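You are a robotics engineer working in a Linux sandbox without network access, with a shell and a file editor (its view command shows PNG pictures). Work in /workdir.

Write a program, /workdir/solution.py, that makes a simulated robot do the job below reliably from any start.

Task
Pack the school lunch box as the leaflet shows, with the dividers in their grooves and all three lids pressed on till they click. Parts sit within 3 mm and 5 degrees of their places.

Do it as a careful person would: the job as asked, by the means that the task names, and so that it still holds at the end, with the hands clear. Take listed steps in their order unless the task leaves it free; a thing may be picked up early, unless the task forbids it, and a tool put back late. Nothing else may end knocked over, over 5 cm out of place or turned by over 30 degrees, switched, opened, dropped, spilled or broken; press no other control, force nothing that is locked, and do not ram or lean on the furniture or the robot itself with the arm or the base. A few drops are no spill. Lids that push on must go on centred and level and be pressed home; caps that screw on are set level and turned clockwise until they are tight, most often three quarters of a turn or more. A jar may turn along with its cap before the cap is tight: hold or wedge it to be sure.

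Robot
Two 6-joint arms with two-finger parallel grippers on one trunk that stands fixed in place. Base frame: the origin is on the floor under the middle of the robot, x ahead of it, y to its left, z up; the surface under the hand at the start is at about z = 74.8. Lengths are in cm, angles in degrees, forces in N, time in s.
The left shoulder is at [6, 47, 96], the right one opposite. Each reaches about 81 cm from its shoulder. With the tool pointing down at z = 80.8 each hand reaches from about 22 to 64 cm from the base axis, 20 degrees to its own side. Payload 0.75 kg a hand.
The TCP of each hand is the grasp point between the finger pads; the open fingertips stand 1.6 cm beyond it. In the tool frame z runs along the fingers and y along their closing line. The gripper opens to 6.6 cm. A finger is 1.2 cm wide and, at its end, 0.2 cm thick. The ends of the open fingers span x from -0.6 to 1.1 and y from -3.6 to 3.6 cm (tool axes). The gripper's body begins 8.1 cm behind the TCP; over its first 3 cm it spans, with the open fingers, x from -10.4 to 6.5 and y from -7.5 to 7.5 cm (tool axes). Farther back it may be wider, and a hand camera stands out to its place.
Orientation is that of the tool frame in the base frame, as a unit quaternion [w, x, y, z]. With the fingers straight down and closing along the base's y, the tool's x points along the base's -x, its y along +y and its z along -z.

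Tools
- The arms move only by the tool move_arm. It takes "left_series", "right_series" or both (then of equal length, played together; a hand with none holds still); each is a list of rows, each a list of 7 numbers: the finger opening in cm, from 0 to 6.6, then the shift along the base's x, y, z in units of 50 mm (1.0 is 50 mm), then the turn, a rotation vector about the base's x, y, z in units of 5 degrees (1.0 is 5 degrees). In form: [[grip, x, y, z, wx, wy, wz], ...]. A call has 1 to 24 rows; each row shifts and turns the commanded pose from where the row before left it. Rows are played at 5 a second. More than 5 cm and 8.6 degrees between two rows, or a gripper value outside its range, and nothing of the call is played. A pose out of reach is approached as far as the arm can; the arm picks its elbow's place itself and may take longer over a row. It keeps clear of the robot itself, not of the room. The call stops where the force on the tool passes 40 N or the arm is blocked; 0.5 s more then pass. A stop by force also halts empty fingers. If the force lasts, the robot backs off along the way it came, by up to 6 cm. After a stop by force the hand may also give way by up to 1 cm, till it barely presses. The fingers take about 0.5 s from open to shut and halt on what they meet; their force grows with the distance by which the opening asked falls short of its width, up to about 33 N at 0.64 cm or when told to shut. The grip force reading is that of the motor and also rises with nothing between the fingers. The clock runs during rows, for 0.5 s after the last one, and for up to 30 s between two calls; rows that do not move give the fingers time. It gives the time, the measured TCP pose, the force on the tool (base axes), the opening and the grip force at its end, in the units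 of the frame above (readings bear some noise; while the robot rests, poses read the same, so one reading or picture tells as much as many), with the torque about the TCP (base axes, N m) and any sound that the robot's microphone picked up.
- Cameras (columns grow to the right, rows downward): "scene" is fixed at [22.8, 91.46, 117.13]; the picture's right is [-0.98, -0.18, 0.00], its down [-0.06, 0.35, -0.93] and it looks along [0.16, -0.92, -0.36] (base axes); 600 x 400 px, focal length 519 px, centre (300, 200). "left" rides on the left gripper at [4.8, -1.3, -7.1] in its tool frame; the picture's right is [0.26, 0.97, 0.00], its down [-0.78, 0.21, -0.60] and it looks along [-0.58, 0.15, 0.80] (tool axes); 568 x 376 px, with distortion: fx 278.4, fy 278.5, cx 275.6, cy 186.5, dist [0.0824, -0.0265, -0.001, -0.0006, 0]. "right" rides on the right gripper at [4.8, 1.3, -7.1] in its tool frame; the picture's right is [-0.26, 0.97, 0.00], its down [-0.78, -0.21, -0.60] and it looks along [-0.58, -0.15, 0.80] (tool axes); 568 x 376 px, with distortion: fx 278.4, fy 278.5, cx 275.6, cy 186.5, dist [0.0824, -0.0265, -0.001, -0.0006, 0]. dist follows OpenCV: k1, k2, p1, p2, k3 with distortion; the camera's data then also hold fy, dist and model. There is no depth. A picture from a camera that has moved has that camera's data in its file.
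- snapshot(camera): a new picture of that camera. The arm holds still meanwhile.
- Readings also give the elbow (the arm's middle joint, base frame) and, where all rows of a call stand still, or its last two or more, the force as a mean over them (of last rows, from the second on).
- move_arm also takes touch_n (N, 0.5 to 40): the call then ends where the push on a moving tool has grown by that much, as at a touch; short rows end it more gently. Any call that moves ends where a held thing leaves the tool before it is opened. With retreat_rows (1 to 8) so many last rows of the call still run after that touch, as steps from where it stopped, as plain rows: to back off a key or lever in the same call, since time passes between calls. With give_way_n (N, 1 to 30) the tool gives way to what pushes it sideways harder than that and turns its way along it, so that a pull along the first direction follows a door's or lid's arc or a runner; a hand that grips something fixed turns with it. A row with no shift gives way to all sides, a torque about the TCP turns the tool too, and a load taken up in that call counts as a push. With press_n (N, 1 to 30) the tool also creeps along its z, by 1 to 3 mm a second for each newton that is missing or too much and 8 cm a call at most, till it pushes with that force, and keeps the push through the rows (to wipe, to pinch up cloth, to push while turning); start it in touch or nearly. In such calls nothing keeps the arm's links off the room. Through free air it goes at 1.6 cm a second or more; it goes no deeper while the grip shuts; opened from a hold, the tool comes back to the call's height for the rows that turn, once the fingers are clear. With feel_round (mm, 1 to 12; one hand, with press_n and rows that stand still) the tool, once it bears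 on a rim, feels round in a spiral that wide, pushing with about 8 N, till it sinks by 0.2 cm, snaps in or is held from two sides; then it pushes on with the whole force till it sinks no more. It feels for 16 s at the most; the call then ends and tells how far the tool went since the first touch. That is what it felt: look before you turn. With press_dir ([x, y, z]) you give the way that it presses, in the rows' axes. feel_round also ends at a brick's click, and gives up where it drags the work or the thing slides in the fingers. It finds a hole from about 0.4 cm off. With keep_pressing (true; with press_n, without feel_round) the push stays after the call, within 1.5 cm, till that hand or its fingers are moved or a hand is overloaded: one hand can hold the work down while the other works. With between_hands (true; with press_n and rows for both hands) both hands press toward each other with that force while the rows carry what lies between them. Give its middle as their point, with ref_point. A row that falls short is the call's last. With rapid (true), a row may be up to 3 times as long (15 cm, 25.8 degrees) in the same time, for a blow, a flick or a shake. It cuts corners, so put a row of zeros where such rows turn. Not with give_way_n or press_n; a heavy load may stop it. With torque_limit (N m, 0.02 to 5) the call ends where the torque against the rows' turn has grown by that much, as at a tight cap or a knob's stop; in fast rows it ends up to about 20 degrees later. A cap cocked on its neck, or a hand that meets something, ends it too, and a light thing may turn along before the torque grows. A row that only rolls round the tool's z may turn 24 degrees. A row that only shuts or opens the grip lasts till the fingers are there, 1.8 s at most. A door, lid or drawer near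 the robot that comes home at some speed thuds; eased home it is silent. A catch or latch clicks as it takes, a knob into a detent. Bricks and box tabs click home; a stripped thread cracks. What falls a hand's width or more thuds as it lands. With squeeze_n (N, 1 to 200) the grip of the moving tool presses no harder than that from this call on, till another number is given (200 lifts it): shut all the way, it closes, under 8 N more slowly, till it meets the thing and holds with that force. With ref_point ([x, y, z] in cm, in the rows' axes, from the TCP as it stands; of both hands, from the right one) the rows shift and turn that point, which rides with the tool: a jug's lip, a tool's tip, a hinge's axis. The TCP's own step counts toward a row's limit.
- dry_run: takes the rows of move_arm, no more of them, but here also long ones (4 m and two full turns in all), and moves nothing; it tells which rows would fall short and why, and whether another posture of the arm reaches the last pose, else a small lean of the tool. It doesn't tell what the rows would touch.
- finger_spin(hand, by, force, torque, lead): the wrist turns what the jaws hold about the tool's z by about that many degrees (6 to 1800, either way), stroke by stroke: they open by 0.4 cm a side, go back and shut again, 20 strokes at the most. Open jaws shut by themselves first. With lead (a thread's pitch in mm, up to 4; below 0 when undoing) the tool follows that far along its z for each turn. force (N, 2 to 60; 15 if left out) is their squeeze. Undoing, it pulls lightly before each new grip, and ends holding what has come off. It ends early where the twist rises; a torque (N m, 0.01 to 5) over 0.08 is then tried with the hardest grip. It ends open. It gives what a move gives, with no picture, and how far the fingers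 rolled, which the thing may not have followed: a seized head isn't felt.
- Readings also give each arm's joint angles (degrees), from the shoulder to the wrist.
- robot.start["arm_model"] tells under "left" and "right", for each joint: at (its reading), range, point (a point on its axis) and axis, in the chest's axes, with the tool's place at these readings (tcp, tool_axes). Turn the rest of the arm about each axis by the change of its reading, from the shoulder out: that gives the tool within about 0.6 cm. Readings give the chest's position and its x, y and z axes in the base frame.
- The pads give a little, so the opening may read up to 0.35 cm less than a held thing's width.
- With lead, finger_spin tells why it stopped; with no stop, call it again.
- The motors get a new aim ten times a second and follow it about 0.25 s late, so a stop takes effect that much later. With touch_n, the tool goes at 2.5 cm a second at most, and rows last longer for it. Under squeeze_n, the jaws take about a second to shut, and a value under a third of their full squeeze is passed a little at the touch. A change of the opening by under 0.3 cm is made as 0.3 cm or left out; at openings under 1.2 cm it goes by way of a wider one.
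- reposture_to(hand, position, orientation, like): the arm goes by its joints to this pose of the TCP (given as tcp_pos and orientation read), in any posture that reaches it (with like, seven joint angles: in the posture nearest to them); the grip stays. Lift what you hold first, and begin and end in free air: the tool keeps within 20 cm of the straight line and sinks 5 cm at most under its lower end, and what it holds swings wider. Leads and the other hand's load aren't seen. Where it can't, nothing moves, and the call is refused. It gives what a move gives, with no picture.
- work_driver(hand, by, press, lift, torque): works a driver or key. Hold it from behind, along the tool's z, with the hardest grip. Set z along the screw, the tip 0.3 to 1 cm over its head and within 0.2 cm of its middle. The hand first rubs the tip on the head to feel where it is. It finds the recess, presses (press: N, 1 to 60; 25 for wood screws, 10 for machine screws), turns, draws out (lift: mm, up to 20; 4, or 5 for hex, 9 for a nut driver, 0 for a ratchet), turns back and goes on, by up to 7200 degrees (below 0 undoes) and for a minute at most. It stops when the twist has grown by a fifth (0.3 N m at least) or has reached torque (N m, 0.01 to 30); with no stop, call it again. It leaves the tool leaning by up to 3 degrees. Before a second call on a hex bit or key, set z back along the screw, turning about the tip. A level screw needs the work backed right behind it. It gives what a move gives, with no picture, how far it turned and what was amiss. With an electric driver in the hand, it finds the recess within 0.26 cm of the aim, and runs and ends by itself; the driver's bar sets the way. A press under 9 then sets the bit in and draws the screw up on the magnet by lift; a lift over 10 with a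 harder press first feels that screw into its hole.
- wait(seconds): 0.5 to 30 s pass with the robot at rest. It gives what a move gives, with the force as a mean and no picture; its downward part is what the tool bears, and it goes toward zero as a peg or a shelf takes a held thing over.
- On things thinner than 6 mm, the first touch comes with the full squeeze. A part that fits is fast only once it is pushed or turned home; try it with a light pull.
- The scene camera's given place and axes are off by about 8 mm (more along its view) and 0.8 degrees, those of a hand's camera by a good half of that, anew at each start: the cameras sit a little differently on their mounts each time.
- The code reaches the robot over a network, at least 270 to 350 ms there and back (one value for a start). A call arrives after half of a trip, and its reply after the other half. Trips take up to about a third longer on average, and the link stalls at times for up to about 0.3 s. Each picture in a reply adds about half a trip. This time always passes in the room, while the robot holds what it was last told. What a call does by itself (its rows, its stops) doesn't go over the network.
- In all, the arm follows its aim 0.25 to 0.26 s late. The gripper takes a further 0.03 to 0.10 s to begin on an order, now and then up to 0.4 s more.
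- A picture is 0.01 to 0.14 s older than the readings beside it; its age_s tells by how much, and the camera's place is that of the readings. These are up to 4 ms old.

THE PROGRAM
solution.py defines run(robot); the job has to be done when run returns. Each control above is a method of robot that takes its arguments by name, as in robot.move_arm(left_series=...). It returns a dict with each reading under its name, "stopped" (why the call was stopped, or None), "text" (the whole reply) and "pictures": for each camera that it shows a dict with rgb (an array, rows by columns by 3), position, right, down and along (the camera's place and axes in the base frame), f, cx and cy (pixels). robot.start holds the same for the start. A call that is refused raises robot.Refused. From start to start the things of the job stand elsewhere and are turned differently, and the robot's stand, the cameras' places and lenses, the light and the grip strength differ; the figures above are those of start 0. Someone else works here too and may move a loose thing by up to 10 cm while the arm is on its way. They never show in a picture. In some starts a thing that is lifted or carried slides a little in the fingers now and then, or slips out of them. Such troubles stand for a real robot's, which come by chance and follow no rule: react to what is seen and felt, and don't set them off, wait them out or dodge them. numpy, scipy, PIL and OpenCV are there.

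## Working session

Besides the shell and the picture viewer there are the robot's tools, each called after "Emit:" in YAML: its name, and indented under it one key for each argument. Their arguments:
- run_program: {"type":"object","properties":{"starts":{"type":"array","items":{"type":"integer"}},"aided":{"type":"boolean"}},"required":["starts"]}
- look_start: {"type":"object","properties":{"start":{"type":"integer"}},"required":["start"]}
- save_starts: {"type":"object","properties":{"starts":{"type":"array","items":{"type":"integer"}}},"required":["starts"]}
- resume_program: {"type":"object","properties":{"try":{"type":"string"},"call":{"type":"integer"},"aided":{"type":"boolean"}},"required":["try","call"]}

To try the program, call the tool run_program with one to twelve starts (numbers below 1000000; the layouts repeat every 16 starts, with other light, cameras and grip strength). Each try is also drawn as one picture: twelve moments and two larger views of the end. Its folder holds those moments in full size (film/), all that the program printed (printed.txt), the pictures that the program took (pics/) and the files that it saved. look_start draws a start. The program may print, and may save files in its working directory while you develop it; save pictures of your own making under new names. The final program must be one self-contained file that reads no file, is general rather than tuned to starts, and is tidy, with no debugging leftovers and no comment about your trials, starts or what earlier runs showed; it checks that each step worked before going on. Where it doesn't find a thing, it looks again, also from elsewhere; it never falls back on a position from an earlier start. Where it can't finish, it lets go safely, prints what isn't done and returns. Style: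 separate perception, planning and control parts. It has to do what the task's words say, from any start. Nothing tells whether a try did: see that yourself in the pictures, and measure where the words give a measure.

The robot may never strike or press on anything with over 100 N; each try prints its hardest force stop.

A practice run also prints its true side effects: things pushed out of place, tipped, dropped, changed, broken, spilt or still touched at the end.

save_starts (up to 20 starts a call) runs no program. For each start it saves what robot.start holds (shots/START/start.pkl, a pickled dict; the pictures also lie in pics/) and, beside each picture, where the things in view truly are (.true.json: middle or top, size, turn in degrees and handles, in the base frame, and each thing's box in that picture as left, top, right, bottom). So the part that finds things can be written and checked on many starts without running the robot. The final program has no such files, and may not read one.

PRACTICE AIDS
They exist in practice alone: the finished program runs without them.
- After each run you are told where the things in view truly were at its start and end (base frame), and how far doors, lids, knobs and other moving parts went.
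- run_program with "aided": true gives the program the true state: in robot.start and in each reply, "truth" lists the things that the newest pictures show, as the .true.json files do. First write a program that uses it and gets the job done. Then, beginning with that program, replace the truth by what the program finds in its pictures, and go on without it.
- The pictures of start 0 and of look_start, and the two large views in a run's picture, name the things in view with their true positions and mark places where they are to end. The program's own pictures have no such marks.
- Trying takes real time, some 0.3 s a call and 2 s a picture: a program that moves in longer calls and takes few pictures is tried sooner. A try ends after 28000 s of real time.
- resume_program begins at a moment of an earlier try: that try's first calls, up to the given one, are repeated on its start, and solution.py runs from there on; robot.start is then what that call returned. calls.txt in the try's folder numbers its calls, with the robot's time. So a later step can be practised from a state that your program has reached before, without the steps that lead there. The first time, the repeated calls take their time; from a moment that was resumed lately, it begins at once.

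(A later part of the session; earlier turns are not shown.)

```bash
cd /workdir && cat src/j_job.py
```

```text
# =============================================================================
# The job
# =============================================================================
class Step:
    """A step of the leaflet: a kind, and its place in the box, whose x points away from the robot."""

    def __init__(self, kind, x, y, z, yaw=0, on=BOX, closed=None):
        self.kind, self.local, self.on, self.closed = kind, flat_pose(x, y, z, yaw), on, closed
        self.thing = self.aim = None
        self.done = self.stale = False
        self.tries = self.shifts = self.presses = self.clicks = 0


def leaflet():
    on_block, on_pot = BOX_FLOOR + FREEZER_BLOCK.height, BOX_FLOOR + POT_LID_SEAT
    return [Step(LONG_DIVIDER, 0, 3.6, BOX_FLOOR), Step(LONG_DIVIDER, 0, -3.6, BOX_FLOOR, 180),
            Step(SHORT_DIVIDER, 0, 7.125, BOX_FLOOR, 90), Step(SHORT_DIVIDER, 0, -7.125, BOX_FLOOR, 90),
            Step(FREEZER_BLOCK, 0, 0, BOX_FLOOR),
            Step(SANDWICH, 3.5, 0, on_block), Step(SANDWICH, -3.5, 0, on_block),
            Step(PURPLE_POT, 3.83, 7.13, BOX_FLOOR), Step(YELLOW_POT, -3.83, 7.13, BOX_FLOOR),
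            Step(PURPLE_LID, 3.83, 7.13, on_pot, on=PURPLE_POT, closed=CLOSED_PURPLE_POT),
            Step(YELLOW_LID, -3.83, 7.13, on_pot, on=YELLOW_POT, closed=CLOSED_YELLOW_POT),
            Step(MUFFIN, 3.83, -7.13, BOX_FLOOR), Step(SATSUMA, -3.83, -7.13, BOX_FLOOR),
            Step(BOX_LID, 0, 0, 3.9, 90)]


class Job:
    """Works through the leaflet. Each move is chosen by what was last seen, so that mishaps are made good."""
    MOVES = 24  # at most, for one step
    PRESSES = [(10, 15, 20, 26), (26, 33), (42,), (50,)]

    def __init__(self, robot):
        self.steps = leaflet()
        self.scene = Scene([step.kind for step in self.steps])
        self.mover = Mover(robot, self.scene)
        self.surveyor, self.handler = Surveyor(self.mover), Handler(self.mover)
        self.station = self.tray = self.origin = None
        self.shunned = []

    def work(self):
        self.persist(self.survey, "the things aren't to be found")
        for step in self.steps[:-1]:
            self.pack(step)
        for step in self.steps:
            if step.on is BOX and step.kind not in DIVIDERS + (FREEZER_BLOCK, BOX_LID):
                self.check_again(step)
        self.pack(self.steps[-1])

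    def persist(self, move, complaint):
        """Make one move after another till one tells that all is well."""
        for _ in range(self.MOVES):
            try:
                if move():
                    return
            except Trouble as trouble:
                print(f"Going on after a mishap: {trouble}.")
        raise Hopeless(complaint)

    def survey(self):
        self.surveyor.begin()
        stands = [thing.place for thing in self.scene.known() if thing.kind in DIVIDERS + (BOX_LID,)]
        if stands:
            self.tray = min(self.scene.mats, key=lambda mat: np.linalg.norm(mat.place - np.mean(stands, 0)))
        return bool(stands)

    def pack(self, step):
        self.persist(lambda: self.advance(step), f"the {step.kind.name} can't be put in its place")
        if step.kind in DIVIDERS:
            self.scene.fix(step.thing, step.local)
        sideways, _, turned, _ = self.goal(step).miss(step.thing)
        step.done = step.kind in LIDS or sideways < 0.3 and turned < 5
        if step.closed:
            pot_step = self.step_of(step.on)
            pot_step.thing.kind, step.thing.sightings = step.closed, 0
            self.check_again(pot_step)

    def check_again(self, step):
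        """Look anew at a packed thing, which later work may have nudged, and put it right."""
        step.stale, step.shifts = True, 0
        self.scene.belief.doubt(step.thing, [0.15, 0.15, 0, 0, 0, 1.0 * bool(step.kind.period)])
        self.pack(step)

    def step_of(self, kind):
        return next(step for step in self.steps if step.kind is kind)

    def goal(self, step):
        if step.on is BOX:
            return Goal(self.scene.box, step.local)
        return Goal(self.step_of(step.on).thing, pose(Z * POT_LID_SEAT))

    def free_things(self, kind):
        taken = [step.thing for step in self.steps]
        return [thing for thing in self.scene.parts if thing.kind is kind and thing not in taken]

    def advance(self, step):
        """Make the next move of a step; True once nothing is left to do."""
        self.free_hands(step)
        self.find_missing(step)
        if not self.settle_box(step):
            return False
        step.thing = step.thing or self.choose(step)
        thing, goal = step.thing, self.goal(step)
        sideways, _, turned, _ = goal.miss(thing)
        if step.stale:
            step.stale = False
            self.handler.inspect(thing)
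        elif self.scene.holder(thing) or not goal.seats(thing):
            self.bring(step)
        elif thing.parent is not goal.base:
            self.scene.belief.attach(thing, goal.base)
        elif thing.kind in LIDS:
            return self.close(step)
        elif thing.kind not in DIVIDERS and (sideways > 0.19 + 0.015 * step.shifts or turned > 3.5) and step.shifts < 5:
            self.correct(step)
        else:
            return True
        return False

    def carrying_cost(self, step, box_pose):
        """What it costs the hand that holds a step's thing to take it to its place in a box at some pose."""
        place = box_pose @ inverse(self.scene.box.pose) @ step.aim.pose
        stops = [place] + ([place @ step.aim.entry] if step.kind in DIVIDERS else [])
        return max(posture_cost(self.scene.holder(step.thing).side, stop @ inverse(step.thing.local), 2) for stop in stops)

    def on_its_way(self, step):
        """Whether a step's thing is held so that the hand can take it to its place."""
        return step.tries and self.scene.holder(step.thing) and self.carrying_cost(step, self.scene.box.pose) < np.inf

    def free_hands(self, step):
        """Put back what is held and isn't worth another try. A divider, which doesn't stand by itself, is kept."""
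        for arm in self.mover.arms.values():
            if arm.hand.held and arm.hand.held.kind not in DIVIDERS and not self.on_its_way(step):
                self.put_back(arm)

    def find_missing(self, step):
        """Look for whatever has gone from its place. For what this step needs, doubt at last all that lies outside the box."""
        scene = self.scene
        for thing in [thing for thing in scene.things if thing.doubtful]:
            self.surveyor.look_for([thing], thing.place)
        for things in ([scene.box], [self.goal(step).base], [step.thing] if step.thing else self.free_things(step.kind)):
            loose = [part for part in scene.parts if not part.parent and part.kind not in DIVIDERS]
            for sought in (things, things + loose, things):
                if not any(thing.sightings for thing in things):
                    self.surveyor.look_for(list(dict.fromkeys(sought)))
            if not any(thing.sightings for thing in things):
                raise Hopeless(f"the {things[0].kind.name} isn't to be seen")

    def settle_box(self, step):
        """Bring the box to where both arms reach well, or the one that holds a divider; True once it stands there."""
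        scene, box = self.scene, self.scene.box
        if self.on_its_way(step):
            return True
        if len(scene.free_sides()) < 2:
            self.station = plan_station(scene, lambda poses: [min(self.carrying_cost(step, at), 100) for at in poses],
                                        self.shunned)
        elif self.station is None or gap(box.pose, self.station)[0] > 2.5:
            tasks = [(task.kind, [thing.pose for thing in [task.thing] + self.free_things(task.kind)
                                  if thing and thing.sightings], task.local) for task in self.steps if not task.done]
            self.station = plan_station(scene, functools.partial(task_costs, scene, [task for task in tasks if task[1]]),
                                        self.shunned)
        else:
            return True
        if gap(box.pose, self.station)[0] < 0.1:
            return True
        try:
            if self.clear(lane(box, self.station)):
                self.handler.drag(self.station)
        except Stuck:
            self.shunned, self.station = self.shunned + [self.station], None
            raise
        return False

    def choose(self, step):
        def cost(thing):
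            grasp = plan_grasp(self.scene, thing, thing.pose, self.goal(step).pose)
            return grasp.cost if grasp else 100 + transfer_costs(thing.kind, thing.pose, self.goal(step).pose)[0]
        things = [thing for thing in self.free_things(step.kind) if thing.sightings]
        return min(things, key=cost) if len(things) > 1 else things[0]

    def keep_free(self):
        """The areas where nothing is to be set down."""
        return [footprint(MAT, self.tray.pose), lane(self.scene.box, self.station)]

    def move_to(self, thing, spot, grasp):
        self.origin = Goal(None, thing.pose @ grasp.first_turn)
        if self.handler.take(thing, grasp):
            self.handler.set_down(self.mover.arms[grasp.side], Goal(None, spot @ grasp.last_turn), 2.0)

    def put_back(self, arm):
        self.handler.set_down(arm, self.origin, 2.0)

    def clear(self, area, sparing=None):
        """Set aside one of the things in an area; True if there is none."""
        things = [thing for thing in in_the_way(self.scene, area) if thing is not sparing]
        plans = [(plan_rest(self.scene, thing, self.station @ self.step_of(thing.kind).local, self.keep_free() + [area],
                            gone=[self.scene.box, *self.scene.packed()], no_way_on=2.5 * EXTRA_MOVE), thing)
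                 for thing in things]
        if plans:
            (_, spot, grasp), thing = min(plans, key=lambda plan: plan[0][0])
            if grasp is None:
                raise Stuck(f"the {thing.kind.name} is in the way and can't be set aside")
            self.move_to(thing, spot, grasp)
        return not plans

    def bring(self, step):
        """Take a step's thing to its place, or make a move that gets it within reach."""
        thing, goal, scene = step.thing, self.goal(step), self.scene
        if not scene.holder(thing):
            step.tries = 0
            grasp = plan_grasp(scene, thing, thing.pose, goal.pose)
            if thing.kind not in DIVIDERS and self.prepare(thing, goal, grasp):
                return
            if grasp is None:
                self.shunned, self.station = self.shunned + [scene.box.pose], None
                raise Trouble(f"the {thing.kind.name} can't be reached")
            self.origin, step.aim = Goal(thing.parent, thing.local @ grasp.first_turn), goal.turned(grasp.last_turn)
            if thing.kind in DIVIDERS:
                step.aim = Slot(scene.box, step.aim.local, thing.kind)
            if not self.handler.take(thing, grasp):
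                return
            step.tries = self.MOVES if thing.kind in DIVIDERS else 3
        arm = self.mover.arms[scene.holder(thing).side]
        step.clicks, step.shifts, step.tries = self.handler.clicks, 0, max(step.tries - 1, 0)
        if thing.kind in DIVIDERS:
            self.handler.slot_in(arm, step.aim)
        else:
            over = 1.3 if thing.kind in LIDS else BOX.height + 0.6 - step.local[2, 3]
            self.handler.set_down(arm, step.aim, over)
        self.handler.inspect(thing)

    def prepare(self, thing, goal, grasp):
        """Where a grasp is poor or there is none, make a move that allows a better one; False if none does."""
        scene, cost = self.scene, grasp.cost if grasp else np.inf
        if cost < 9:
            return False
        relayed, spot, first = plan_rest(scene, thing, goal.pose, self.keep_free())
        if relayed < NO_WAY_ON and relayed + EXTRA_MOVE + fall_cost(2.3) * (thing.kind is FREEZER_BLOCK) < cost:
            self.move_to(thing, spot, first)
            return True
        return grasp is None and self.unblock(thing, goal)

    def unblock(self, thing, goal):
        """Make a move for a thing that can't be gripped, or can't be handed on; False if there is none."""
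        scene = self.scene
        if plan_grasp(scene, thing, thing.pose, thing.pose):
            loose = [part for part in scene.known() if part.kind not in DIVIDERS + (BOX, BOX_LID) and not part.parent]
            relayed, spot, _ = plan_rest(scene, thing, goal.pose, self.keep_free(), loose)
            areas = [footprint(thing.kind, spot, margin=margin) for margin in (2.5, 5)] if relayed < NO_WAY_ON else []
        elif thing.kind is FREEZER_BLOCK and handling_costs(thing.kind, thing.pose)[0] > 12:
            point, shift = plan_draw(thing)
            if self.clear(footprint(thing.kind, thing.pose, shifted(thing.pose, shift), margin=2.0), thing):
                self.handler.slide(thing, point, Goal(None, shifted(thing.pose @ pose(point), shift)), 1.5)
            return True
        else:
            areas = []
        areas += [footprint(thing.kind, thing.pose, margin=margin) for margin in (3, 7)]
        return not all(self.clear(area, thing) for area in areas)

    def correct(self, step):
        """Shift a thing that stands in its compartment, but not close enough to its place."""
        thing, goal = step.thing, self.goal(step).nearest(step.thing)
        step.shifts, step.tries = step.shifts + 1, 0
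        if thing.kind is FREEZER_BLOCK:
            self.handler.slide(thing, Z * thing.kind.height, goal, 0.09)
            return
        grasp = plan_shift(self.scene, thing, goal.pose)
        if grasp:
            self.origin = goal.turned(grasp.last_turn)
            self.handler.shift(thing, grasp, self.origin)

    def close(self, step):
        """Press a lid that lies on centred and level; True once it has clicked."""
        if self.handler.clicks > step.clicks:
            return True
        if step.presses >= len(self.PRESSES):
            step.presses = 0
            self.bring(step)
            return False
        step.presses += 1
        self.handler.press(step.thing, self.PRESSES[step.presses - 1])
        self.handler.inspect(step.thing)
        return False

    def stand_back(self):
        """Set down whatever is held, and take both hands away."""
        for arm in self.mover.arms.values():
            for move in [self.put_back] * bool(arm.hand.held) + [self.mover.park]:
                try:
                    move(arm)
                except (Trouble, self.mover.robot.Refused) as trouble:
                    print(f"While standing back, {trouble}.")


def run(robot):
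    job = Job(robot)
    try:
        job.work()
    except (Hopeless, robot.Refused) as trouble:
        print(f"Giving up: {trouble}.")
    job.stand_back()
    left = [step.kind.name for step in job.steps if not step.done]
    print("Not done: " + ", ".join(left) + "." if left else "The lunch box is packed and closed.")
```

```bash
cd /workdir && cat src/f_scene.py
```

```text
# =============================================================================
# Perception: finding things and keeping track of them
# =============================================================================
class Thing(Frame):
    """One of the things; sightings counts the pictures that showed it where it is believed to be.

    It is doubtful if it has gone from its place, until several pictures have been searched for it."""

    def __init__(self, belief, kind):
        super().__init__(belief, None, np.eye(4), np.zeros(6))
        self.kind, self.sightings, self.doubtful = kind, 0, False
        self.grips_tried = []

    def lose(self):
        self.sightings, self.doubtful = 0, True

    @property
    def place(self):
        return self.pose[:3, 3]

    @property
    def middle(self):
        return apply(self.pose, Z * self.kind.height / 2)


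class View:
    """A picture, and the frame of the camera that took it."""

    def __init__(self, scene, picture, camera):
        self.scene, self.picture, self.camera = scene, picture, camera
        self.grippers = [(inverse(hand.tool.pose) @ camera.pose, fingers(hand.opening) + PALM * (hand.camera is not camera))
                         for hand in scene.hands.values()]

    def frozen(self):
        """The same view, to be kept while the camera moves on."""
        view = copy.copy(self)
        view.camera = Frame(Belief(), None, self.camera.pose, np.zeros(6))
        view.camera.belief.covariance = self.scene.belief.spread(self.camera, self.scene.box)
        return view

    def blur(self, at):
        """How unsure the camera's own pose makes a pose in the room."""
        rows = self.camera.sensitivity(at)
        return rows @ self.camera.belief.covariance @ rows.T + np.diag([0.1, 0.1, 0.1, 0.3, 0.3, 0.3]) ** 2

    def warmth(self):
        """By what factor the picture has too little blue, judged by the box."""
        pixels = self.picture.pixels(apply(inverse(self.camera.pose) @ self.scene.box.pose, 0.8 * BOX.wire))
        teal = sample(self.picture.mask(TEAL), pixels) * self.picture.inside(pixels)
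        _, green, blue = teal @ sample(self.picture.rgb, pixels) + 1
        return np.clip(BLUE_TO_GREEN * green / blue, 0.85, 1.25)

    def screens(self, without=None):
        """The grippers and things that may hide something."""
        skipped = [without, *self.scene.fittings] if without is self.scene.box else [without]
        return self.grippers + [(inverse(thing.pose) @ self.camera.pose, thing.kind.body)
                                for thing in self.scene.known() if thing not in skipped]

    def outlines(self, kind, screens):
        """The function that gives a kind's visible outlines for a pose in the camera's frame."""
        looks = [(*look, kind.lit) for look in kind.looks]
        if kind is BOX:
            looks += [(*look, BOX.height - 0.3) for look in self.scene.fittings.values()]

        def parts(seen):
            found = []
            for colour, solids, lowest in looks:
                points, tangents = silhouette(self.picture, solids, seen)
                high = points[:, 2] > lowest
                found.append((colour, *in_view(self.picture, points[high], tangents[high], solids, seen, screens)))
            return [part for part in found if len(part[1])]
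        return parts

    def fit(self, kind, guess, spread, screens):
        """Fit a kind near a pose in the room, and note how much of its outline was in view."""
        fit = Fit(self.picture, self.outlines(kind, screens), inverse(self.camera.pose) @ guess, spread)
        whole = sum(len(silhouette(self.picture, solids, fit.pose)[0]) for _, solids in kind.looks[-1:])
        fit.visible = fit.expected / max(whole / len(kind.looks[-1][1]) ** 0.8, 1)
        return fit

    def support(self, kind, yaw, places, bare):
        """How well the picture bears out a kind's outline, at each of some places close together."""
        picture, to_camera = self.picture, inverse(self.camera.pose)
        seen = to_camera @ flat_pose(*places.mean(0), yaw)
        shifts = (places - places.mean(0)) @ to_camera[:3, :3].T
        score = np.zeros(len(places))
        for colour, solids in kind.looks:
            spacing = solids[0].radius * picture.focal[0] / max(seen[2, 3], 5) / 8
            points, tangents = silhouette(picture, solids, seen, spacing)
            points, _, normals = in_view(picture, points, tangents, solids, seen, [], margin=-150)
            if len(points) < 8:
                continue
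            pixels = picture.pixels(apply(seen, points) + shifts[:, None])
            clear = picture.inside(pixels) * sample(bare, pixels)
            for reach in (2.5, max(grid_step(kind) * picture.focal[0] / seen[2, 3], 4)):
                inner, outer = pixels - reach * normals, pixels + reach * normals
                step = np.linalg.norm(sample(picture.tones, inner) - sample(picture.tones, outer), axis=-1)
                like = sample(picture.mask(colour), inner) * (1 - 0.65 * sample(picture.mask(colour), outer))
                score += (clear * like * step / (step + 0.094)).mean(1) / 2 / len(kind.looks)
        return score

    def guesses(self, kind, around, radius, yaws):
        """The few flat poses within a radius at which a kind most likely stands."""
        picture, scene, step = self.picture, self.scene, grid_step(kind)
        offsets = np.array(list(itertools.product(np.arange(-radius, radius, step), repeat=2)))
        spots = around[:2] + offsets[np.linalg.norm(offsets, axis=1) < radius]
        places = np.c_[spots, scene.ground(kind, spots)]
        colour, solids = kind.looks[0]
        ahead = apply(inverse(self.camera.pose), places + Z * solids[0].middle[2])
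        pixels = picture.pixels(ahead)
        likely = picture.inside(pixels) & (ahead[:, 2] > 3) & scene.on_table(places)
        likely &= sample(cv2.blur(picture.mask(colour), (15, 15)), pixels[None])[0] > 0.1
        places = places[likely]
        grid = np.stack(np.meshgrid(*[np.arange(0, size, 4) for size in picture.size]), -1)
        bare = ~hidden(picture.rays(grid), np.inf, self.grippers)
        bare = cv2.resize(as_bytes(bare), tuple(picture.size.tolist()))
        cells = np.unique(places[:, :2] // (10 * step), axis=0, return_inverse=True)[1].ravel()
        scored = [np.zeros((0, 5))]
        for cell, yaw in itertools.product(np.unique(cells), yaws):
            group = places[cells == cell]
            scored.append(np.c_[group, np.full(len(group), yaw), self.support(kind, yaw, group, bare)])
        scored, best = np.vstack(scored), []
        while len(scored) and len(best) < 5 and scored[:, 4].max() > 0.12:
            best.append(scored[np.argmax(scored[:, 4])])
            apart = np.linalg.norm(scored[:, :2] - best[-1][:2], axis=1) > 3.5 * step
            scored = scored[apart | (np.abs(wrap(scored[:, 3] - best[-1][3], 180)) > 50)]
        return [flat_pose(*row[:4]) for row in best]


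def grid_step(kind):
    return max(0.6, kind.radius / 12)


class TableMap:
    """The table from above as the pictures show it: wood counts for one, grey for minus one."""
    CELL = 0.5

    def __init__(self):
        self.xs, self.ys = np.arange(10, 85, self.CELL), np.arange(-70, 80, self.CELL)
        self.points = np.stack(np.meshgrid(self.xs, self.ys, [TABLE + 0.8], indexing="ij"), -1)[:, :, 0]
        self.votes, self.weights = np.zeros((2, len(self.xs), len(self.ys)))

    def add(self, view):
        picture, ahead = view.picture, apply(inverse(view.camera.pose), self.points)
        pixels = picture.pixels(ahead)
        clear = picture.inside(pixels) & (ahead[..., 2] > 5)
        clear &= ~hidden(ahead / np.maximum(ahead[..., 2:], 1), ahead[..., 2], view.screens())
        weights = clear * ((view.camera.pose[2, 3] - TABLE) / np.linalg.norm(ahead, axis=-1)) ** 6
        self.votes += weights * (sample(picture.mask(WOOD), pixels) - sample(picture.mask(GREY), pixels))
        self.weights += weights

    @property
    def wood(self):
        return (self.votes / (self.weights + 0.02)).astype(np.float32)

    def mat(self, side_of, sign):
        """The pose of the grey oblong on one side of a place, and how well wood surrounds it, up to 2."""
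        offsets = np.arange(-40, 41) * self.CELL
        grid = np.stack(np.meshgrid(offsets, offsets, indexing="ij"), -1)
        allowed = (np.abs(self.xs - side_of[0])[:, None] < 20) & (np.abs(sign * (self.ys - side_of[1]) - 35) < 15)
        found = []
        for yaw in np.arange(-8, 8.1, 1.0):
            beyond = (np.abs(grid @ about_z(yaw)[:2, :2]) - MAT_HALF).max(-1)
            outer, inner = np.interp(beyond, [0, 0.4, 3], [0, 1, 0]), np.interp(beyond, [-3, -0.4, 0], [0.05, 1, 0])
            pattern = (outer / outer.sum() - inner / inner.sum()).astype(np.float32)
            scores = cv2.filter2D(self.wood, -1, pattern, borderType=cv2.BORDER_CONSTANT) * allowed
            row, column = np.unravel_index(np.argmax(scores), scores.shape)
            found.append((flat_pose(self.xs[row], self.ys[column], TABLE, yaw), scores[row, column]))
        return max(found, key=lambda entry: entry[1])

    def near_edge(self, mats):
        """The x at which the wood begins in front of the mats."""
        corners = np.vstack([apply(mat.pose, MAT.foot) for mat in mats])
        span = (self.ys > corners[:, 1].min()) & (self.ys < corners[:, 1].max())
        profile = self.votes[:, span].sum(1) / (self.weights[:, span].sum(1) + 1e-3)
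        rises = np.correlate(profile, np.repeat([-1, 1], 5), "same") * (self.xs < corners[:, 0].min())
        return self.xs[np.argmax(rises)] if rises.max() > 2.5 else corners[:, 0].min()


class Scene:
    """Everything that is known about the hands and the things."""
    FLAT = np.array([0.6, 0.6, 0.04, 0.2, 0.2, 5.0])
    LEANING = np.array([0.6, 0.6, 0.3, 4.0, 4.0, 6.0])
    IN_GRIP = np.array([0.3, 0.08, 0.3, 1.0, 5.0, 1.0])

    def __init__(self, kinds):
        self.belief = Belief()
        self.hands = {side: Hand(self.belief, side) for side in SIDES}
        self.box = Thing(self.belief, BOX)
        self.mats = [Thing(self.belief, MAT) for _ in range(2)]
        self.parts = [Thing(self.belief, kind) for kind in kinds]
        self.things = [self.box] + self.parts
        self.fittings = {}
        self.near_edge, self.far_edge = 0.0, 85.0

    def known(self):
        """The loose things whose places are known."""
        return [thing for thing in self.things if thing.sightings]

    def tracked(self):
        return [thing for thing in self.known() if thing not in self.fittings]

    def packed(self):
        return [thing for thing in self.known() if thing.parent and not self.holder(thing)]

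    def holder(self, thing):
        return next((hand for hand in self.hands.values() if hand.held is thing), None)

    def free_sides(self):
        return [side for side, hand in self.hands.items() if not hand.held]

    def fix(self, divider, local):
        """A divider sits in its grooves: from now on its top edge counts as a part of the box."""
        self.belief.reset(divider, self.box, local, np.zeros(6))
        colour, solids = divider.kind.looks[0]
        self.fittings[divider] = (colour, [Solid(apply(local, solids[0].corners))])

    def on_table(self, places):
        return (places[..., 0] > self.near_edge - 1.5) & (places[..., 0] < self.far_edge)

    def settle_mats(self, table_map):
        """Take the two mats and the room to work in from a map; False if it doesn't show them well."""
        found = [table_map.mat(self.box.place, sign) for sign in (1, -1)]
        if min(score for _, score in found) < 0.8:
            return False
        for mat, (at, _) in zip(self.mats, found):
            mat.local, mat.sightings = at, 1
        self.near_edge = table_map.near_edge(self.mats)
        self.far_edge = max(apply(mat.pose, MAT.foot)[:, 0].max() for mat in self.mats) + 3
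        return True

    def ground(self, kind, spots):
        """The height at which a thing would stand at each spot."""
        heights = np.full(len(spots), TABLE)
        bases = [(mat, MAT_HALF, MAT_HEIGHT) for mat in self.mats]
        bases += [(self.box, (7.5, 10.5), BOX.height if kind is BOX_LID else BOX_FLOOR)]
        bases += [(part, (7.5, 3.0), BOX_FLOOR + part.kind.height) for part in self.packed() if part.kind is FREEZER_BLOCK]
        for base, half, height in bases:
            if base.sightings and base.kind is not kind:
                inside = np.abs(apply(inverse(base.pose), np.c_[spots, heights])[:, :2]) < half
                heights[inside.all(1)] = TABLE + height
        return heights

    def rests(self, kind, near):
        """The ways a thing may rest near a pose, flat or leaning on a mat's edge: (pose, sigmas)."""
        spot, yaw = near[:2, 3], yaw_of(near)
        heights = set(self.ground(kind, spot + 0.7 * np.array([[0, 0], [1, 0], [-1, 0], [0, 1], [0, -1]])))
        ways = [(flat_pose(*spot, height, yaw), self.FLAT) for height in heights]
        if kind is not BOX and np.linalg.norm(spot - self.box.place[:2]) < 11:
            ways += [(flat_pose(*spot, max(heights), yaw), self.LEANING)]
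        for mat in [mat for mat in self.mats if mat.sightings]:
            local = apply(inverse(mat.pose), near[:3, 3])[:2]
            beyond = np.abs(local) - MAT_HALF
            outward = mat.pose[:3, np.argmax(beyond)] * np.sign(local[np.argmax(beyond)])
            extent = (kind.foot @ about_z(yaw).T @ outward).max()
            if -0.8 < beyond.max() < extent + 0.8:
                angle = np.arctan2(MAT_HEIGHT, max(beyond.max(), 0.3) + extent)
                rotation = turn(np.cross(Z, outward) * angle / DEG) @ about_z(yaw)
                ways.append((pose((*spot, TABLE + extent * np.sin(angle)), rotation), self.LEANING))
        return ways

    def absorb(self, view, frame, fit, floor, slack=None):
        """Take in a fit. Where it is too surprising, the frame has moved within its slack."""
        rows, values = fit.measurement(inverse(view.camera.pose) @ frame.pose)
        noise = np.eye(len(values)) + rows @ np.diag(np.square(floor)) @ rows.T
        rows = rows @ self.belief.relative(frame, view.camera)
        if slack is not None and self.belief.surprise(rows, values, noise) > 20:
            self.belief.doubt(frame, slack)
        self.belief.update(rows, values, noise)

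    @staticmethod
    def floor(kind):
        """How far a fit may be off, whatever the number of its points."""
        return [0.03, 0.03, 0.05] + [1.2 / kind.radius] * 3 if kind.period else [0.04, 0.04, 0.08, 1.0, 1.0, 1.0]

    def appearance(self, thing):
        holder = self.holder(thing)
        if holder and thing.kind.soft:
            return squashed(thing.kind, int(holder.opening * 10 + 1))
        return thing.kind.shaded if thing.parent and not holder else thing.kind

    def track(self, view, thing):
        """Whether the picture shows a thing about where it is believed to be; None if it can't tell."""
        screens, kind = view.screens(thing), self.appearance(thing)
        slacks = [self.IN_GRIP] if self.holder(thing) else [self.FLAT] + [self.LEANING] * bool(thing.parent)
        spread = self.belief.spread(thing, view.camera) + np.diag([0.06, 0.06, 0.06, 0.3, 0.3, 0.3]) ** 2
        fit, needed = view.fit(kind, thing.pose, spread, screens), slacks[0]
        if fit.expected < (20 if fit.visible > 0.2 else 55):
            return None
        for slack, enough in zip(slacks, (0.8, 0.6)):
            if fit.share < enough:
                wider = view.fit(kind, thing.pose, spread + np.diag(slack) ** 2, screens)
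                if wider.matched > fit.matched / enough + 4:
                    fit, needed = wider, slack
        if fit.share < 0.55:
            return False if fit.visible > 0.45 and fit.share < 0.45 else None
        self.absorb(view, thing, fit, self.floor(kind), needed)
        thing.sightings += 1
        return True

    def weigh(self, view, kind, near, screens, visible):
        """Convincing fits of the ways to rest near a pose: (merit, kind, fit, resting pose, its sigmas)."""
        found = []
        for rest, sigmas in self.rests(kind, near):
            for turned in [rest] + [rest @ flat_pose(0, 0, 0, 180)] * (kind.period == 360):
                blur = view.blur(turned)
                fit = view.fit(kind, turned, blur + np.diag(sigmas) ** 2, screens)
                step = step_of(inverse(turned) @ view.camera.pose @ fit.pose)
                strain = step @ np.linalg.solve(blur + np.diag(sigmas * [3, 3, 1, 1, 1, 3]) ** 2, step)
                merit = fit.share - 0.01 * strain - 0.02 * (sigmas is self.LEANING)
                if fit.visible > visible and fit.expected > 20 and merit > 0.68:
                    found.append((merit + 0.1 * min(fit.visible, 1), kind, fit, turned, sigmas))
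        return found

    def candidates(self, view, kind, around, radius):
        yaws = np.arange(0, 180, 60 / kind.radius) if kind.period else [0]
        if kind is BOX:
            yaws = np.arange(-40, 41, 8)
        screens, found = view.screens(), []
        wide = np.diag(self.FLAT * [1, 1, 4, 10, 10, 1] * grid_step(kind) / 0.6) ** 2
        for guess in view.guesses(kind, around, radius, yaws):
            rough = view.fit(kind, guess, view.blur(guess) + wide, screens)
            if rough.share > 0.35:
                found += self.weigh(view, kind, view.camera.pose @ rough.pose, screens, 0.5)
        return found

    def adopt(self, view, thing, candidates):
        _, kind, fit, rest, sigmas = max(candidates, key=lambda entry: entry[0])
        self.belief.reset(thing, None, rest, sigmas * [3, 3, 1, 1, 1, 3 * bool(kind.period)])
        self.absorb(view, thing, fit, self.floor(kind))

    def search(self, view, thing, around, radius):
        """Look for a thing in one picture; True if it is found."""
        sightings, thing.sightings = thing.sightings, 0
        found = [entry for entry in self.candidates(view, thing.kind, around, radius) if not self.taken(thing.kind, entry[3])]
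        if found:
            self.adopt(view, thing, found)
        thing.sightings, thing.doubtful = sightings + bool(found), thing is not self.box
        return bool(found)

    def reconsider(self, view, thing):
        """From close by, decide anew which way round a thing is; True if it was seen."""
        found = self.weigh(view, thing.kind, thing.pose, view.screens(thing), 0.3)
        if found:
            self.adopt(view, thing, found)
        return bool(found)

    def follow(self, view, thing):
        """Track a thing, and look round it if it has been moved; None if the picture can't tell."""
        seen = self.track(view, thing)
        if seen is False and not thing.parent:
            return self.search(view, thing, thing.place, 13)
        return seen

    def taken(self, kind, at):
        """Whether a known thing already fills the room that a thing at this pose would need."""
        for other in self.known():
            if kind is BOX and other.parent or kind is BOX_LID and (other.parent or other is self.box):
                continue
            points = apply(inverse(other.pose) @ at, kind.wire * 0.8 + Z * 0.1 * kind.height)
            middles = np.linalg.norm(apply(at, Z * kind.height / 2) - other.middle)
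            if middles < 1.5 or any((solid.distance(points) < 0).any() for solid in other.kind.body):
                return True
        return False

    def locate_fingers(self, hand, pictures):
        """Fit the open fingers: they alone stay dark in pictures from different places."""
        picture = Picture({**pictures[0].data, "rgb": np.sort([picture.rgb for picture in pictures], 0)[-2]})
        points, tangents = finger_edges(hand.opening)
        spread = self.belief.spread(hand.tool, hand.camera) + np.diag([0.15, 0.15, 0.15, 0.1, 0.1, 0.1]) ** 2
        fit = Fit(picture, lambda seen: [(BLACK, *in_view(picture, points, tangents, [], seen, []))],
                  inverse(hand.camera.local), spread)
        if fit.share > 0.6:
            self.absorb(View(self, picture, hand.camera), hand.tool, fit, [0.01, 0.01, 0.02, 0.03, 0.03, 0.03])
        return fit.share > 0.6


class Claim(Thing):
    """A thing as one picture seems to show it, to be borne out by other pictures."""

    def __init__(self, kind, rest, sigmas):
        super().__init__(Belief(), kind)
        self.belief.reset(self, None, rest, sigmas)
        self.rest, self.sigmas, self.marks = rest, sigmas, []

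    @property
    def merit(self):
        """The mean mark without the worst fifth; few marks count for less."""
        marks = sorted(self.marks)[(len(self.marks) + 1) // 5:]
        return sum(marks) / (len(marks) + 0.3)

    def covers(self, kind, rest, sigmas):
        """Whether that would be the same claim again."""
        shift, turned = np.abs(rest - self.rest)[:3, 3], wrap(yaw_of(rest) - yaw_of(self.rest), kind.period or 1)
        return kind is self.kind and sigmas is self.sigmas and (shift < (0.5, 0.5, 0.3)).all() and abs(turned) < 8

    def hear(self, view):
        """Mark how well a view agrees, if it shows the place."""
        blur = view.blur(self.pose)
        fit = view.fit(self.kind, self.pose, self.belief.covariance + blur, view.screens())
        if fit.visible > 0.4 and fit.expected > 20:
            rows, values = fit.measurement(inverse(view.camera.pose) @ self.pose)
            noise = np.eye(len(values)) + rows @ (blur + np.diag(np.square(Scene.floor(self.kind)))) @ rows.T
            self.marks.append(fit.share - 0.015 * min(self.belief.surprise(rows, values, noise), 20))
            if self.marks[-1] > 0.6:
                self.belief.update(rows, values, noise)
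                self.sightings += 1


class Census:
    """Finds some things in several pictures together. The claims that they bear out best win."""

    def __init__(self, scene, things):
        self.scene, self.things = scene, things
        self.views, self.claims = [], []
        for thing in things:
            thing.sightings, thing.doubtful = 0, False

    def add(self, view, around):
        """Take in a frozen view, and place the things anew; True once all of them are certain."""
        for thing in self.things:
            thing.sightings = 0
        for claim in self.claims:
            claim.hear(view)
        self.views.insert(0, view)
        for kind in dict.fromkeys(thing.kind for thing in self.things):
            for _, _, _, rest, sigmas in self.scene.candidates(view, kind, around, 35):
                if not any(claim.covers(kind, rest, sigmas) for claim in self.claims):
                    self.claims.append(Claim(kind, rest, sigmas))
                    for witness in self.views:
                        self.claims[-1].hear(witness)
        return self.settle() == len(self.things)

    def settle(self):
        """Give each thing the best claim that leaves room for the others; how many are certain."""
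        certain = 0
        for claim in sorted(self.claims, key=lambda claim: -claim.merit):
            thing = next((thing for thing in self.things if thing.kind is claim.kind and not thing.sightings), None)
            if thing and claim.merit > 0.58 and not self.scene.taken(claim.kind, claim.pose):
                sigmas = claim.sigmas * [0.6, 0.6, 1, 1, 1, 0.5 * bool(claim.kind.period)]
                self.scene.belief.reset(thing, None, claim.pose, sigmas)
                thing.sightings = claim.sightings
                certain += claim.sightings > 2 and claim.merit > 0.7
        return certain
```

```bash
cd /workdir && cat src/e_things.py src/h_control.py
```

```text
# =============================================================================
# Perception: what the things and the grippers look like
# =============================================================================
TABLE = 74.8
BOX_FLOOR = 0.33
MAT_HEIGHT = 1.2
MAT_HALF = (14.5, 13.5)
POT_LID_SEAT = 4.47

TEAL = Colour((150, 165, 198, 207), (0.12, 0.28), (8, 20))
BLUE_TO_GREEN = 1.09  # in the box's teal, under white light
PALE_TEAL = Colour((142, 160, 205, 215), (0.08, 0.18), (8, 20))
BLUE = Colour((194, 203, 228, 240), (0.15, 0.35), (20, 40))
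PURPLE = Colour((232, 248, 300, 325), (0.1, 0.3), (8, 20))
YELLOW = Colour((34, 43, 64, 72), (0.15, 0.35), (25, 50))
GREEN = Colour((56, 64, 105, 130), (0.15, 0.35), (15, 30))
ORANGE = Colour((12, 20, 50, 58), (0.35, 0.65), (40, 110))
CREAM = Colour((15, 28, 66, 80), (-1, 0, 0.35, 0.6), (70, 150))
BROWN = Colour((-50, -35, 18, 28), (0.12, 0.3), (0, 5, 130, 230))
WOOD = Colour((8, 16, 38, 46), (0.25, 0.4), (15, 30))
GREY = Colour((-200, -190, 190, 200), (-1, 0, 0.2, 0.38), (10, 25))
BLACK = Colour((-200, -190, 190, 200), (-1, 0, 1, 2), (-1, 0, 70, 130))


def pale_on_blue(hsv):
    """A soft test for thin marks that are paler than the blue round them."""
    white = hsv[..., 2] * (1 - hsv[..., 1])
    ground = cv2.morphologyEx(white, cv2.MORPH_OPEN, np.ones((9, 9)))
    return np.interp((white - ground) / (ground + 10), [0.1, 0.3], [0, 1]) * BLUE(hsv)


class Kind:
    """A kind of thing. Its frame stands on the middle of its foot; fingers close along its y.

    It looks the same after a turn by its period, and a round thing has the period 0.
    Only so much of its outline counts as lies above the height from which on it is lit."""

    def __init__(self, name, period, looks, body=None, soft=False, lit=-np.inf):
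        self.name, self.period, self.looks, self.soft, self.lit = name, period, looks, soft, lit
        self.body = body or [solid for _, solids in looks for solid in solids]
        self.shaded = self
        self.wire = np.vstack([solid.wire() for solid in self.body])
        self.height = self.wire[:, 2].max()
        self.radius = np.linalg.norm(self.wire[:, :2], axis=1).max()
        self.foot = self.wire[self.wire[:, 2] < 0.3]

    def in_shade(self, lit, looks=None):
        """Note what to go by in the shade of the box."""
        self.shaded = Kind(self.name, self.period, looks or self.looks, self.body, lit=lit)
        return self


@functools.lru_cache(maxsize=None)
def squashed(kind, millimetres):
    """A soft kind as it looks between the fingers."""
    scale = np.array([1, min(millimetres / 20 / kind.wire[:, 1].max(), 1), 1])
    return Kind(kind.name, kind.period, [(colour, [Solid(solid.corners * scale) for solid in solids])
                                         for colour, solids in kind.looks])


def oval(radius, half_height, centre, lowest):
    """The profile of an ellipsoid, from a latitude up."""
    angles = np.linspace(lowest, 88, int((90 - lowest) / 12) + 2) * DEG
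    return list(zip(radius * np.cos(angles), centre + half_height * np.sin(angles)))


def pot_kinds(name, colour):
    """A snack pot, its lid, and the two as one."""
    cup = lathe((2.15, 0), (2.3, 0.15), (2.53, 4.0))
    collar = lathe((2.67, 3.95), (2.77, 4.1), (2.56, 4.9), (2.46, 5.0))
    lid, lid_on = [lathe((2.83, z), (2.85, z + 1.09), (2.74, z + 1.2)) for z in (0, POT_LID_SEAT)]
    return (Kind(f"{name} pot", 0, [(colour, [cup, collar])]).in_shade(3.9),
            Kind(f"{name} pot lid", 0, [(colour, [lid])]),
            Kind(f"closed {name} pot", 0, [(colour, [cup, collar, lid_on])]).in_shade(3.9))


BOX = Kind("lunch box", 180, [(TEAL, [Solid(oblong(7.8, 10.8, 4.6, 0.6), oblong(7.8, 10.8, 0.3, 0.6),
                                            oblong(7.6, 10.6, 0, 0.6)), slab(8.2, 11.2, 3.45, 3.75, 0.1)])],
           [block((s * 7.5, s * 7.8), (-10.8, 10.8), (0, 4.6)) for s in (1, -1)]
           + [block((-7.8, 7.8), (s * 10.5, s * 10.8), (0, 4.6)) for s in (1, -1)]
           + [block((s * 7.8, s * 8.2), (-11.2, 11.2), (3.45, 3.75)) for s in (1, -1)]
           + [block((-8.2, 8.2), (s * 10.8, s * 11.2), (3.45, 3.75)) for s in (1, -1)])
MAT = Kind("mat", 180, [(GREY, [slab(*MAT_HALF, 0, MAT_HEIGHT, 1.0, 0.1)])])
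LONG_DIVIDER = Kind("long divider", 360, [(GREEN, [slab(7.45, 0.15, 0, 4.1), block((-0.5, 0.5), (0, 0.65), (0, 3.9))])])
SHORT_DIVIDER = Kind("short divider", 180, [(ORANGE, [slab(3.3, 0.15, 0, 4.1)])])
FREEZER_BLOCK = Kind("freezer block", 180, [(BLUE, [slab(6.8, 2.7, 0, 1.55, 0.5, 0.25)])]).in_shade(0, [
    (pale_on_blue, [block((x - 0.18, x + 0.18), (-2, 2), (1.55, 1.6)) for x in 1.3 * np.arange(-4, 5)]),
    (BLUE, [slab(6.8, 2.7, 1.05, 1.55, 0.5, 0.24)])])
SANDWICH = Kind("sandwich", 180, [(CREAM, [slab(3.1, 2.6, 0, 2.7, 0.3, 0.1)])], soft=True)
PURPLE_POT, PURPLE_LID, CLOSED_PURPLE_POT = pot_kinds("purple", PURPLE)
YELLOW_POT, YELLOW_LID, CLOSED_YELLOW_POT = pot_kinds("yellow", YELLOW)
MUFFIN = Kind("muffin", 0, [(BROWN, [lathe((1.85, 0), (2.55, 2.8)), lathe((2.4, 2.55), *oval(2.7, 1.7, 2.95, 0))])],
              soft=True).in_shade(2.7, [(BROWN, [lathe((2.4, 2.8), *oval(2.72, 1.7, 3.2, 0))])])
SATSUMA = Kind("satsuma", 0, [(ORANGE, [lathe(*oval(2.7, 2.25, 1.9, -57.5))])],
               soft=True).in_shade(2.0, [(ORANGE, [lathe(*oval(2.7, 2.25, 2.25, -57.5))])])
BOX_LID = Kind("box lid", 180, [(GREEN, [slab(4.0, 0.75, 3.0, 5.0, 0.3, 0.15)]),
                                (PALE_TEAL, [slab(11.15, 8.15, 0, 3.0, 0.15)])])

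DIVIDERS = (LONG_DIVIDER, SHORT_DIVIDER)
LIDS = (PURPLE_LID, YELLOW_LID, BOX_LID)

FINGERTIP = np.array([0.45, 0.0, 1.6])


@functools.lru_cache(maxsize=None)
def finger_solids(millimetres):
    blade = [(0.96, 0, 1.6), (-0.07, 0, 1.6), (0.96, 0.07, 1.6), (-0.07, 0.07, 1.6),
             (-2.39, 0.59, -5.5), (2.45, 0.5, -5.5), (2.1, 2.35, -3.9), (-1.9, 2.35, -3.9)]
    root = list(itertools.product((-2, 3.05), (0.1, 2.9), (-5.15, -7.5))) + [(2.1, 2.9, -4.3), (2.1, 0.1, -4.3)]
    return [Solid((np.array(part) + Y * millimetres / 20) * [1, sign, 1]) for part in (blade, root) for sign in (1, -1)]


def fingers(opening):
    return finger_solids(int(round(opening * 10)))


PALM = [block((-3.2, 3), (-7.6, 7.6), (-10.2, -8.1)), block((3, 6.5), (-2.8, 2.8), (-9.5, -7.1)),
        block((-11.5, -3), (-3.5, 3.5), (-14, -9.9)), block((-3.5, 3), (-3, 3), (-22, -10))]


def finger_edges(opening):
    """Points on those edges of the fingers that the hand's own camera sees sharply, and their directions."""
    corners = np.array([(0.96, 0, 1.6), (-0.07, 0, 1.6), (-1.57, 0.38, -3), (0.96, 0.07, 1.6), (1.91, 1.96, -3)])
    points, tangents = [], []
    for sign in (1, -1):
        placed = (corners + Y * opening / 2) * [1, sign, 1]
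        for a, b, shares in [(0, 1, np.linspace(0.25, 0.75, 8)), (1, 2, np.linspace(0.05, 0.8, 24)),
                             (4, 3, np.linspace(0.45, 0.95, 20))]:
            points += [placed[a] + share * (placed[b] - placed[a]) for share in shares]
            tangents += [sign * (placed[a] - placed[b])] * len(shares)
    return np.array(points), np.array(tangents)


# =============================================================================
# Control: moving the arms
# =============================================================================
class Joints:
    """Sag and friction of an arm's soft joints, learnt from where the arm comes to rest."""
    STIFFNESS = np.array([2.0, 4.4, 3.9, 0.6, 1.2, 0.25])  # N m a degree
    FRICTION = np.array([0.19, 1.0, 0.38, 0.25, 0.35, 0.33])  # degrees by which a joint trails
    STILL = np.array([0.05, 0.08, 0.12, 0.12, 0.12, 0.2])  # a smaller turn isn't asked for

    def __init__(self):
        self.terms = np.c_[[0, -0.1, 0.25, 0, 0, 0], self.FRICTION]
        self.spread = np.array([np.diag([0.5 * f, 0.15 * f]) ** 2 for f in self.FRICTION])

    @staticmethod
    def loading(angles):
        """How the arm's weight adds to each joint's sag, and by what factor it changes its friction."""
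        _, points, axes = chain("left", angles)
        load = np.linalg.norm((points[3] + 8 * axes[5] - points[0])[:2]) / 50
        return np.array([0, 1.7 * load, 0, 0, 0, 0]), np.array([1, 0.28 + 0.9 * load, 1, 1, 1, 1])

    def aim(self, angles, senses):
        """The command under which joints that turn in those senses arrive at those angles."""
        sag, factors = self.loading(angles)
        return angles - sag - self.terms[:, 0] + self.terms[:, 1] * factors * senses

    def learn(self, angles, misses, senses, travel):
        factors = self.loading(angles)[1]
        for j, friction in enumerate(self.FRICTION):
            self.spread[j] += np.diag([0.03 + 0.15 * friction * min(travel / 40, 1), 0.01 * friction]) ** 2
            if senses[j]:
                row = np.array([1, -senses[j] * factors[j]])
                gain = self.spread[j] @ row / (row @ self.spread[j] @ row + 0.13 ** 2)
                self.terms[j] += gain * np.clip(misses[j], -0.5, 0.5)
                self.spread[j] -= np.outer(gain, row @ self.spread[j])


def paced(costs):
    """Where along a path each row ends, if a row may cost one: gentle at both ends."""
    total = max(costs.sum(), 1e-6)
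    count = int(total) + 3
    rows = np.arange(count)
    speeds = np.minimum(np.minimum((rows + 1) / 2, 0.15 * 2.0 ** (count - 1 - rows)), 1)
    while speeds.sum() < total:
        speeds = np.insert(speeds, len(speeds) // 2, 1)
    marks = np.cumsum(speeds) / speeds.sum() * total
    return np.interp(marks, np.r_[0, np.cumsum(costs)], np.arange(len(costs) + 1))


class Arm:
    """Moves one hand along true poses."""

    def __init__(self, robot, hand):
        self.robot, self.hand, self.side = robot, hand, hand.side
        self.joints = Joints()
        self.grip, self.adrift, self.clicks, self.mounts = OPEN, False, 0, []
        self.read(robot.start)
        self.command = tool_at(self.side, self.joints.aim(hand.flange.readings, 0))

    @property
    def pose(self):
        return self.hand.tool.pose

    def read(self, reply):
        """The joint angles come rounded; the tool's place refines them."""
        self.reply = reply
        self.clicks += bool(re.search(r"heard:.*(snap|click)", reply["text"]))
        mirror = -1 if self.side == "left" else 1
        angles = np.array(reply[self.side + "_joint angles"])[[0, 1, 3, 4, 5, 6]] * [mirror, 1, 1, mirror, 1, mirror]
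        place = tool_at(self.side, angles)[:3, 3]
        self.hand.read(angles + np.linalg.pinv(lever_arms(self.side, angles, place), 0.1)
                       @ (reply[self.side + "_tcp_pos"] - place))
        self.hand.opening = reply[self.side + "_gripper_width"]

    def read_camera(self, picture):
        """A picture's place tells the joint angles finely, once the first few have shown how it rides on the tool."""
        nominal = camera_mount(self.side)
        if len(self.mounts) < 10:
            self.mounts.append(step_of(inverse(tool_at(self.side, self.hand.flange.readings) @ nominal) @ picture.given))
        self.hand.read(joints_for(self.side, picture.given @ inverse(nominal @ nudge(np.mean(self.mounts, 0)))))

    def play(self, commands, **options):
        """Send commanded poses as rows; tells why they were stopped, if so."""
        rows = []
        for command in commands:
            shift = command[:3, 3] - self.command[:3, 3]
            rotation = turn_vector(command[:3, :3] @ self.command[:3, :3].T)
            count = int(max(np.linalg.norm(shift) / 4.8, np.linalg.norm(rotation) / 8.4)) + 1
            rows += [[float(self.grip), *map(float, np.r_[shift, rotation] / 5 / count)]] * count
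            self.command = command
        for part in np.array_split(np.array(rows), (len(rows) + 23) // 24):
            self.read(self.robot.move_arm(**{self.side + "_series": part.tolist()}, **options))
            stopped = self.reply["stopped"] or ("out of reach" if "hand out of reach" in self.reply["text"] else None)
            if stopped:
                return self.lose_command(stopped)
        return None

    def lose_command(self, reason):
        """The arm isn't where it was sent, so its commanded pose is only roughly known."""
        self.command, self.adrift = tool_at(self.side, self.hand.flange.readings), True
        return reason

    def follow(self, path, pace=3.5, free=True, **options):
        """Go along close true poses by so many cm a row, making up for sag and friction."""
        start = self.hand.flange.readings
        joints = np.array([self.hand.readings_for(tool) for tool in path])
        steps = np.array([gap(a, b) for a, b in zip(path, path[1:])])
        costs = np.max([steps[:, 0] / pace, steps[:, 1] / (2.2 * pace),
                        np.abs(np.diff(joints, axis=0)).max(1) / (3 * pace)], axis=0)
        anchor, senses, commands = start.copy(), np.zeros(6), []
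        for at in paced(costs):
            angles = np.array([np.interp(at, np.arange(len(path)), joint) for joint in joints.T])
            moving = np.abs(angles - anchor) > Joints.STILL
            senses[moving], anchor[moving] = np.sign(angles - anchor)[moving], angles[moving]
            commands.append(tool_at(self.side, self.joints.aim(angles, senses)))
        commands += [commands[-1]] * 2 + [tool_at(self.side, self.joints.aim(angles, 0))]
        stopped = self.play(commands, **options)
        if free and not stopped:
            if not self.adrift and gap(self.pose, path[-1])[0] > 1.7:
                self.adrift = True
                return "it fell short"
            misses = self.hand.flange.readings - angles
            self.joints.learn(angles, misses, senses * (not self.adrift), np.linalg.norm(angles - start))
        return stopped

    def go(self, target, pace=1.0, **options):
        return self.follow(line(self.pose, target), pace, **options)

    def push(self, force):
        """Press straight down with about that force, and let up again."""
        angles = self.hand.flange.readings
        torques = -lever_arms(self.side, angles, tool_at(self.side, angles)[:3, 3])[2] / DEG / 100
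        resting = self.joints.aim(angles, 0)
        loaded = self.joints.aim(angles, np.clip(torques * 20, -1, 1)) + force * torques / Joints.STIFFNESS
        shares = [0.25, 0.5, 0.7, 0.85, 1, 1, 1, 1]
        stopped = self.play([tool_at(self.side, resting + share * (loaded - resting)) for share in shares])
        self.play([tool_at(self.side, self.joints.aim(self.hand.flange.readings, 0))] * 2)
        return stopped

    def anchor(self):
        """Put the commanded pose at a known place again, as is needed after a stop."""
        command = tool_at(self.side, self.joints.aim(self.hand.flange.readings, 0))
        vector = turn_vector(command[:3, :3]) * DEG
        angle = np.linalg.norm(vector)
        try:
            self.read(self.robot.reposture_to(
                hand=self.side, position=command[:3, 3].tolist(), like=self.reply[self.side + "_joint angles"],
                orientation=np.r_[np.cos(angle / 2), np.sin(angle / 2) * vector / angle].tolist()))
        except self.robot.Refused:
            return
        self.command, self.adrift = command, bool(self.reply["stopped"])

    def set_grip(self, opening, rows=3, **options):
        self.grip = opening
        return self.play([self.command] * rows, **options)
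```

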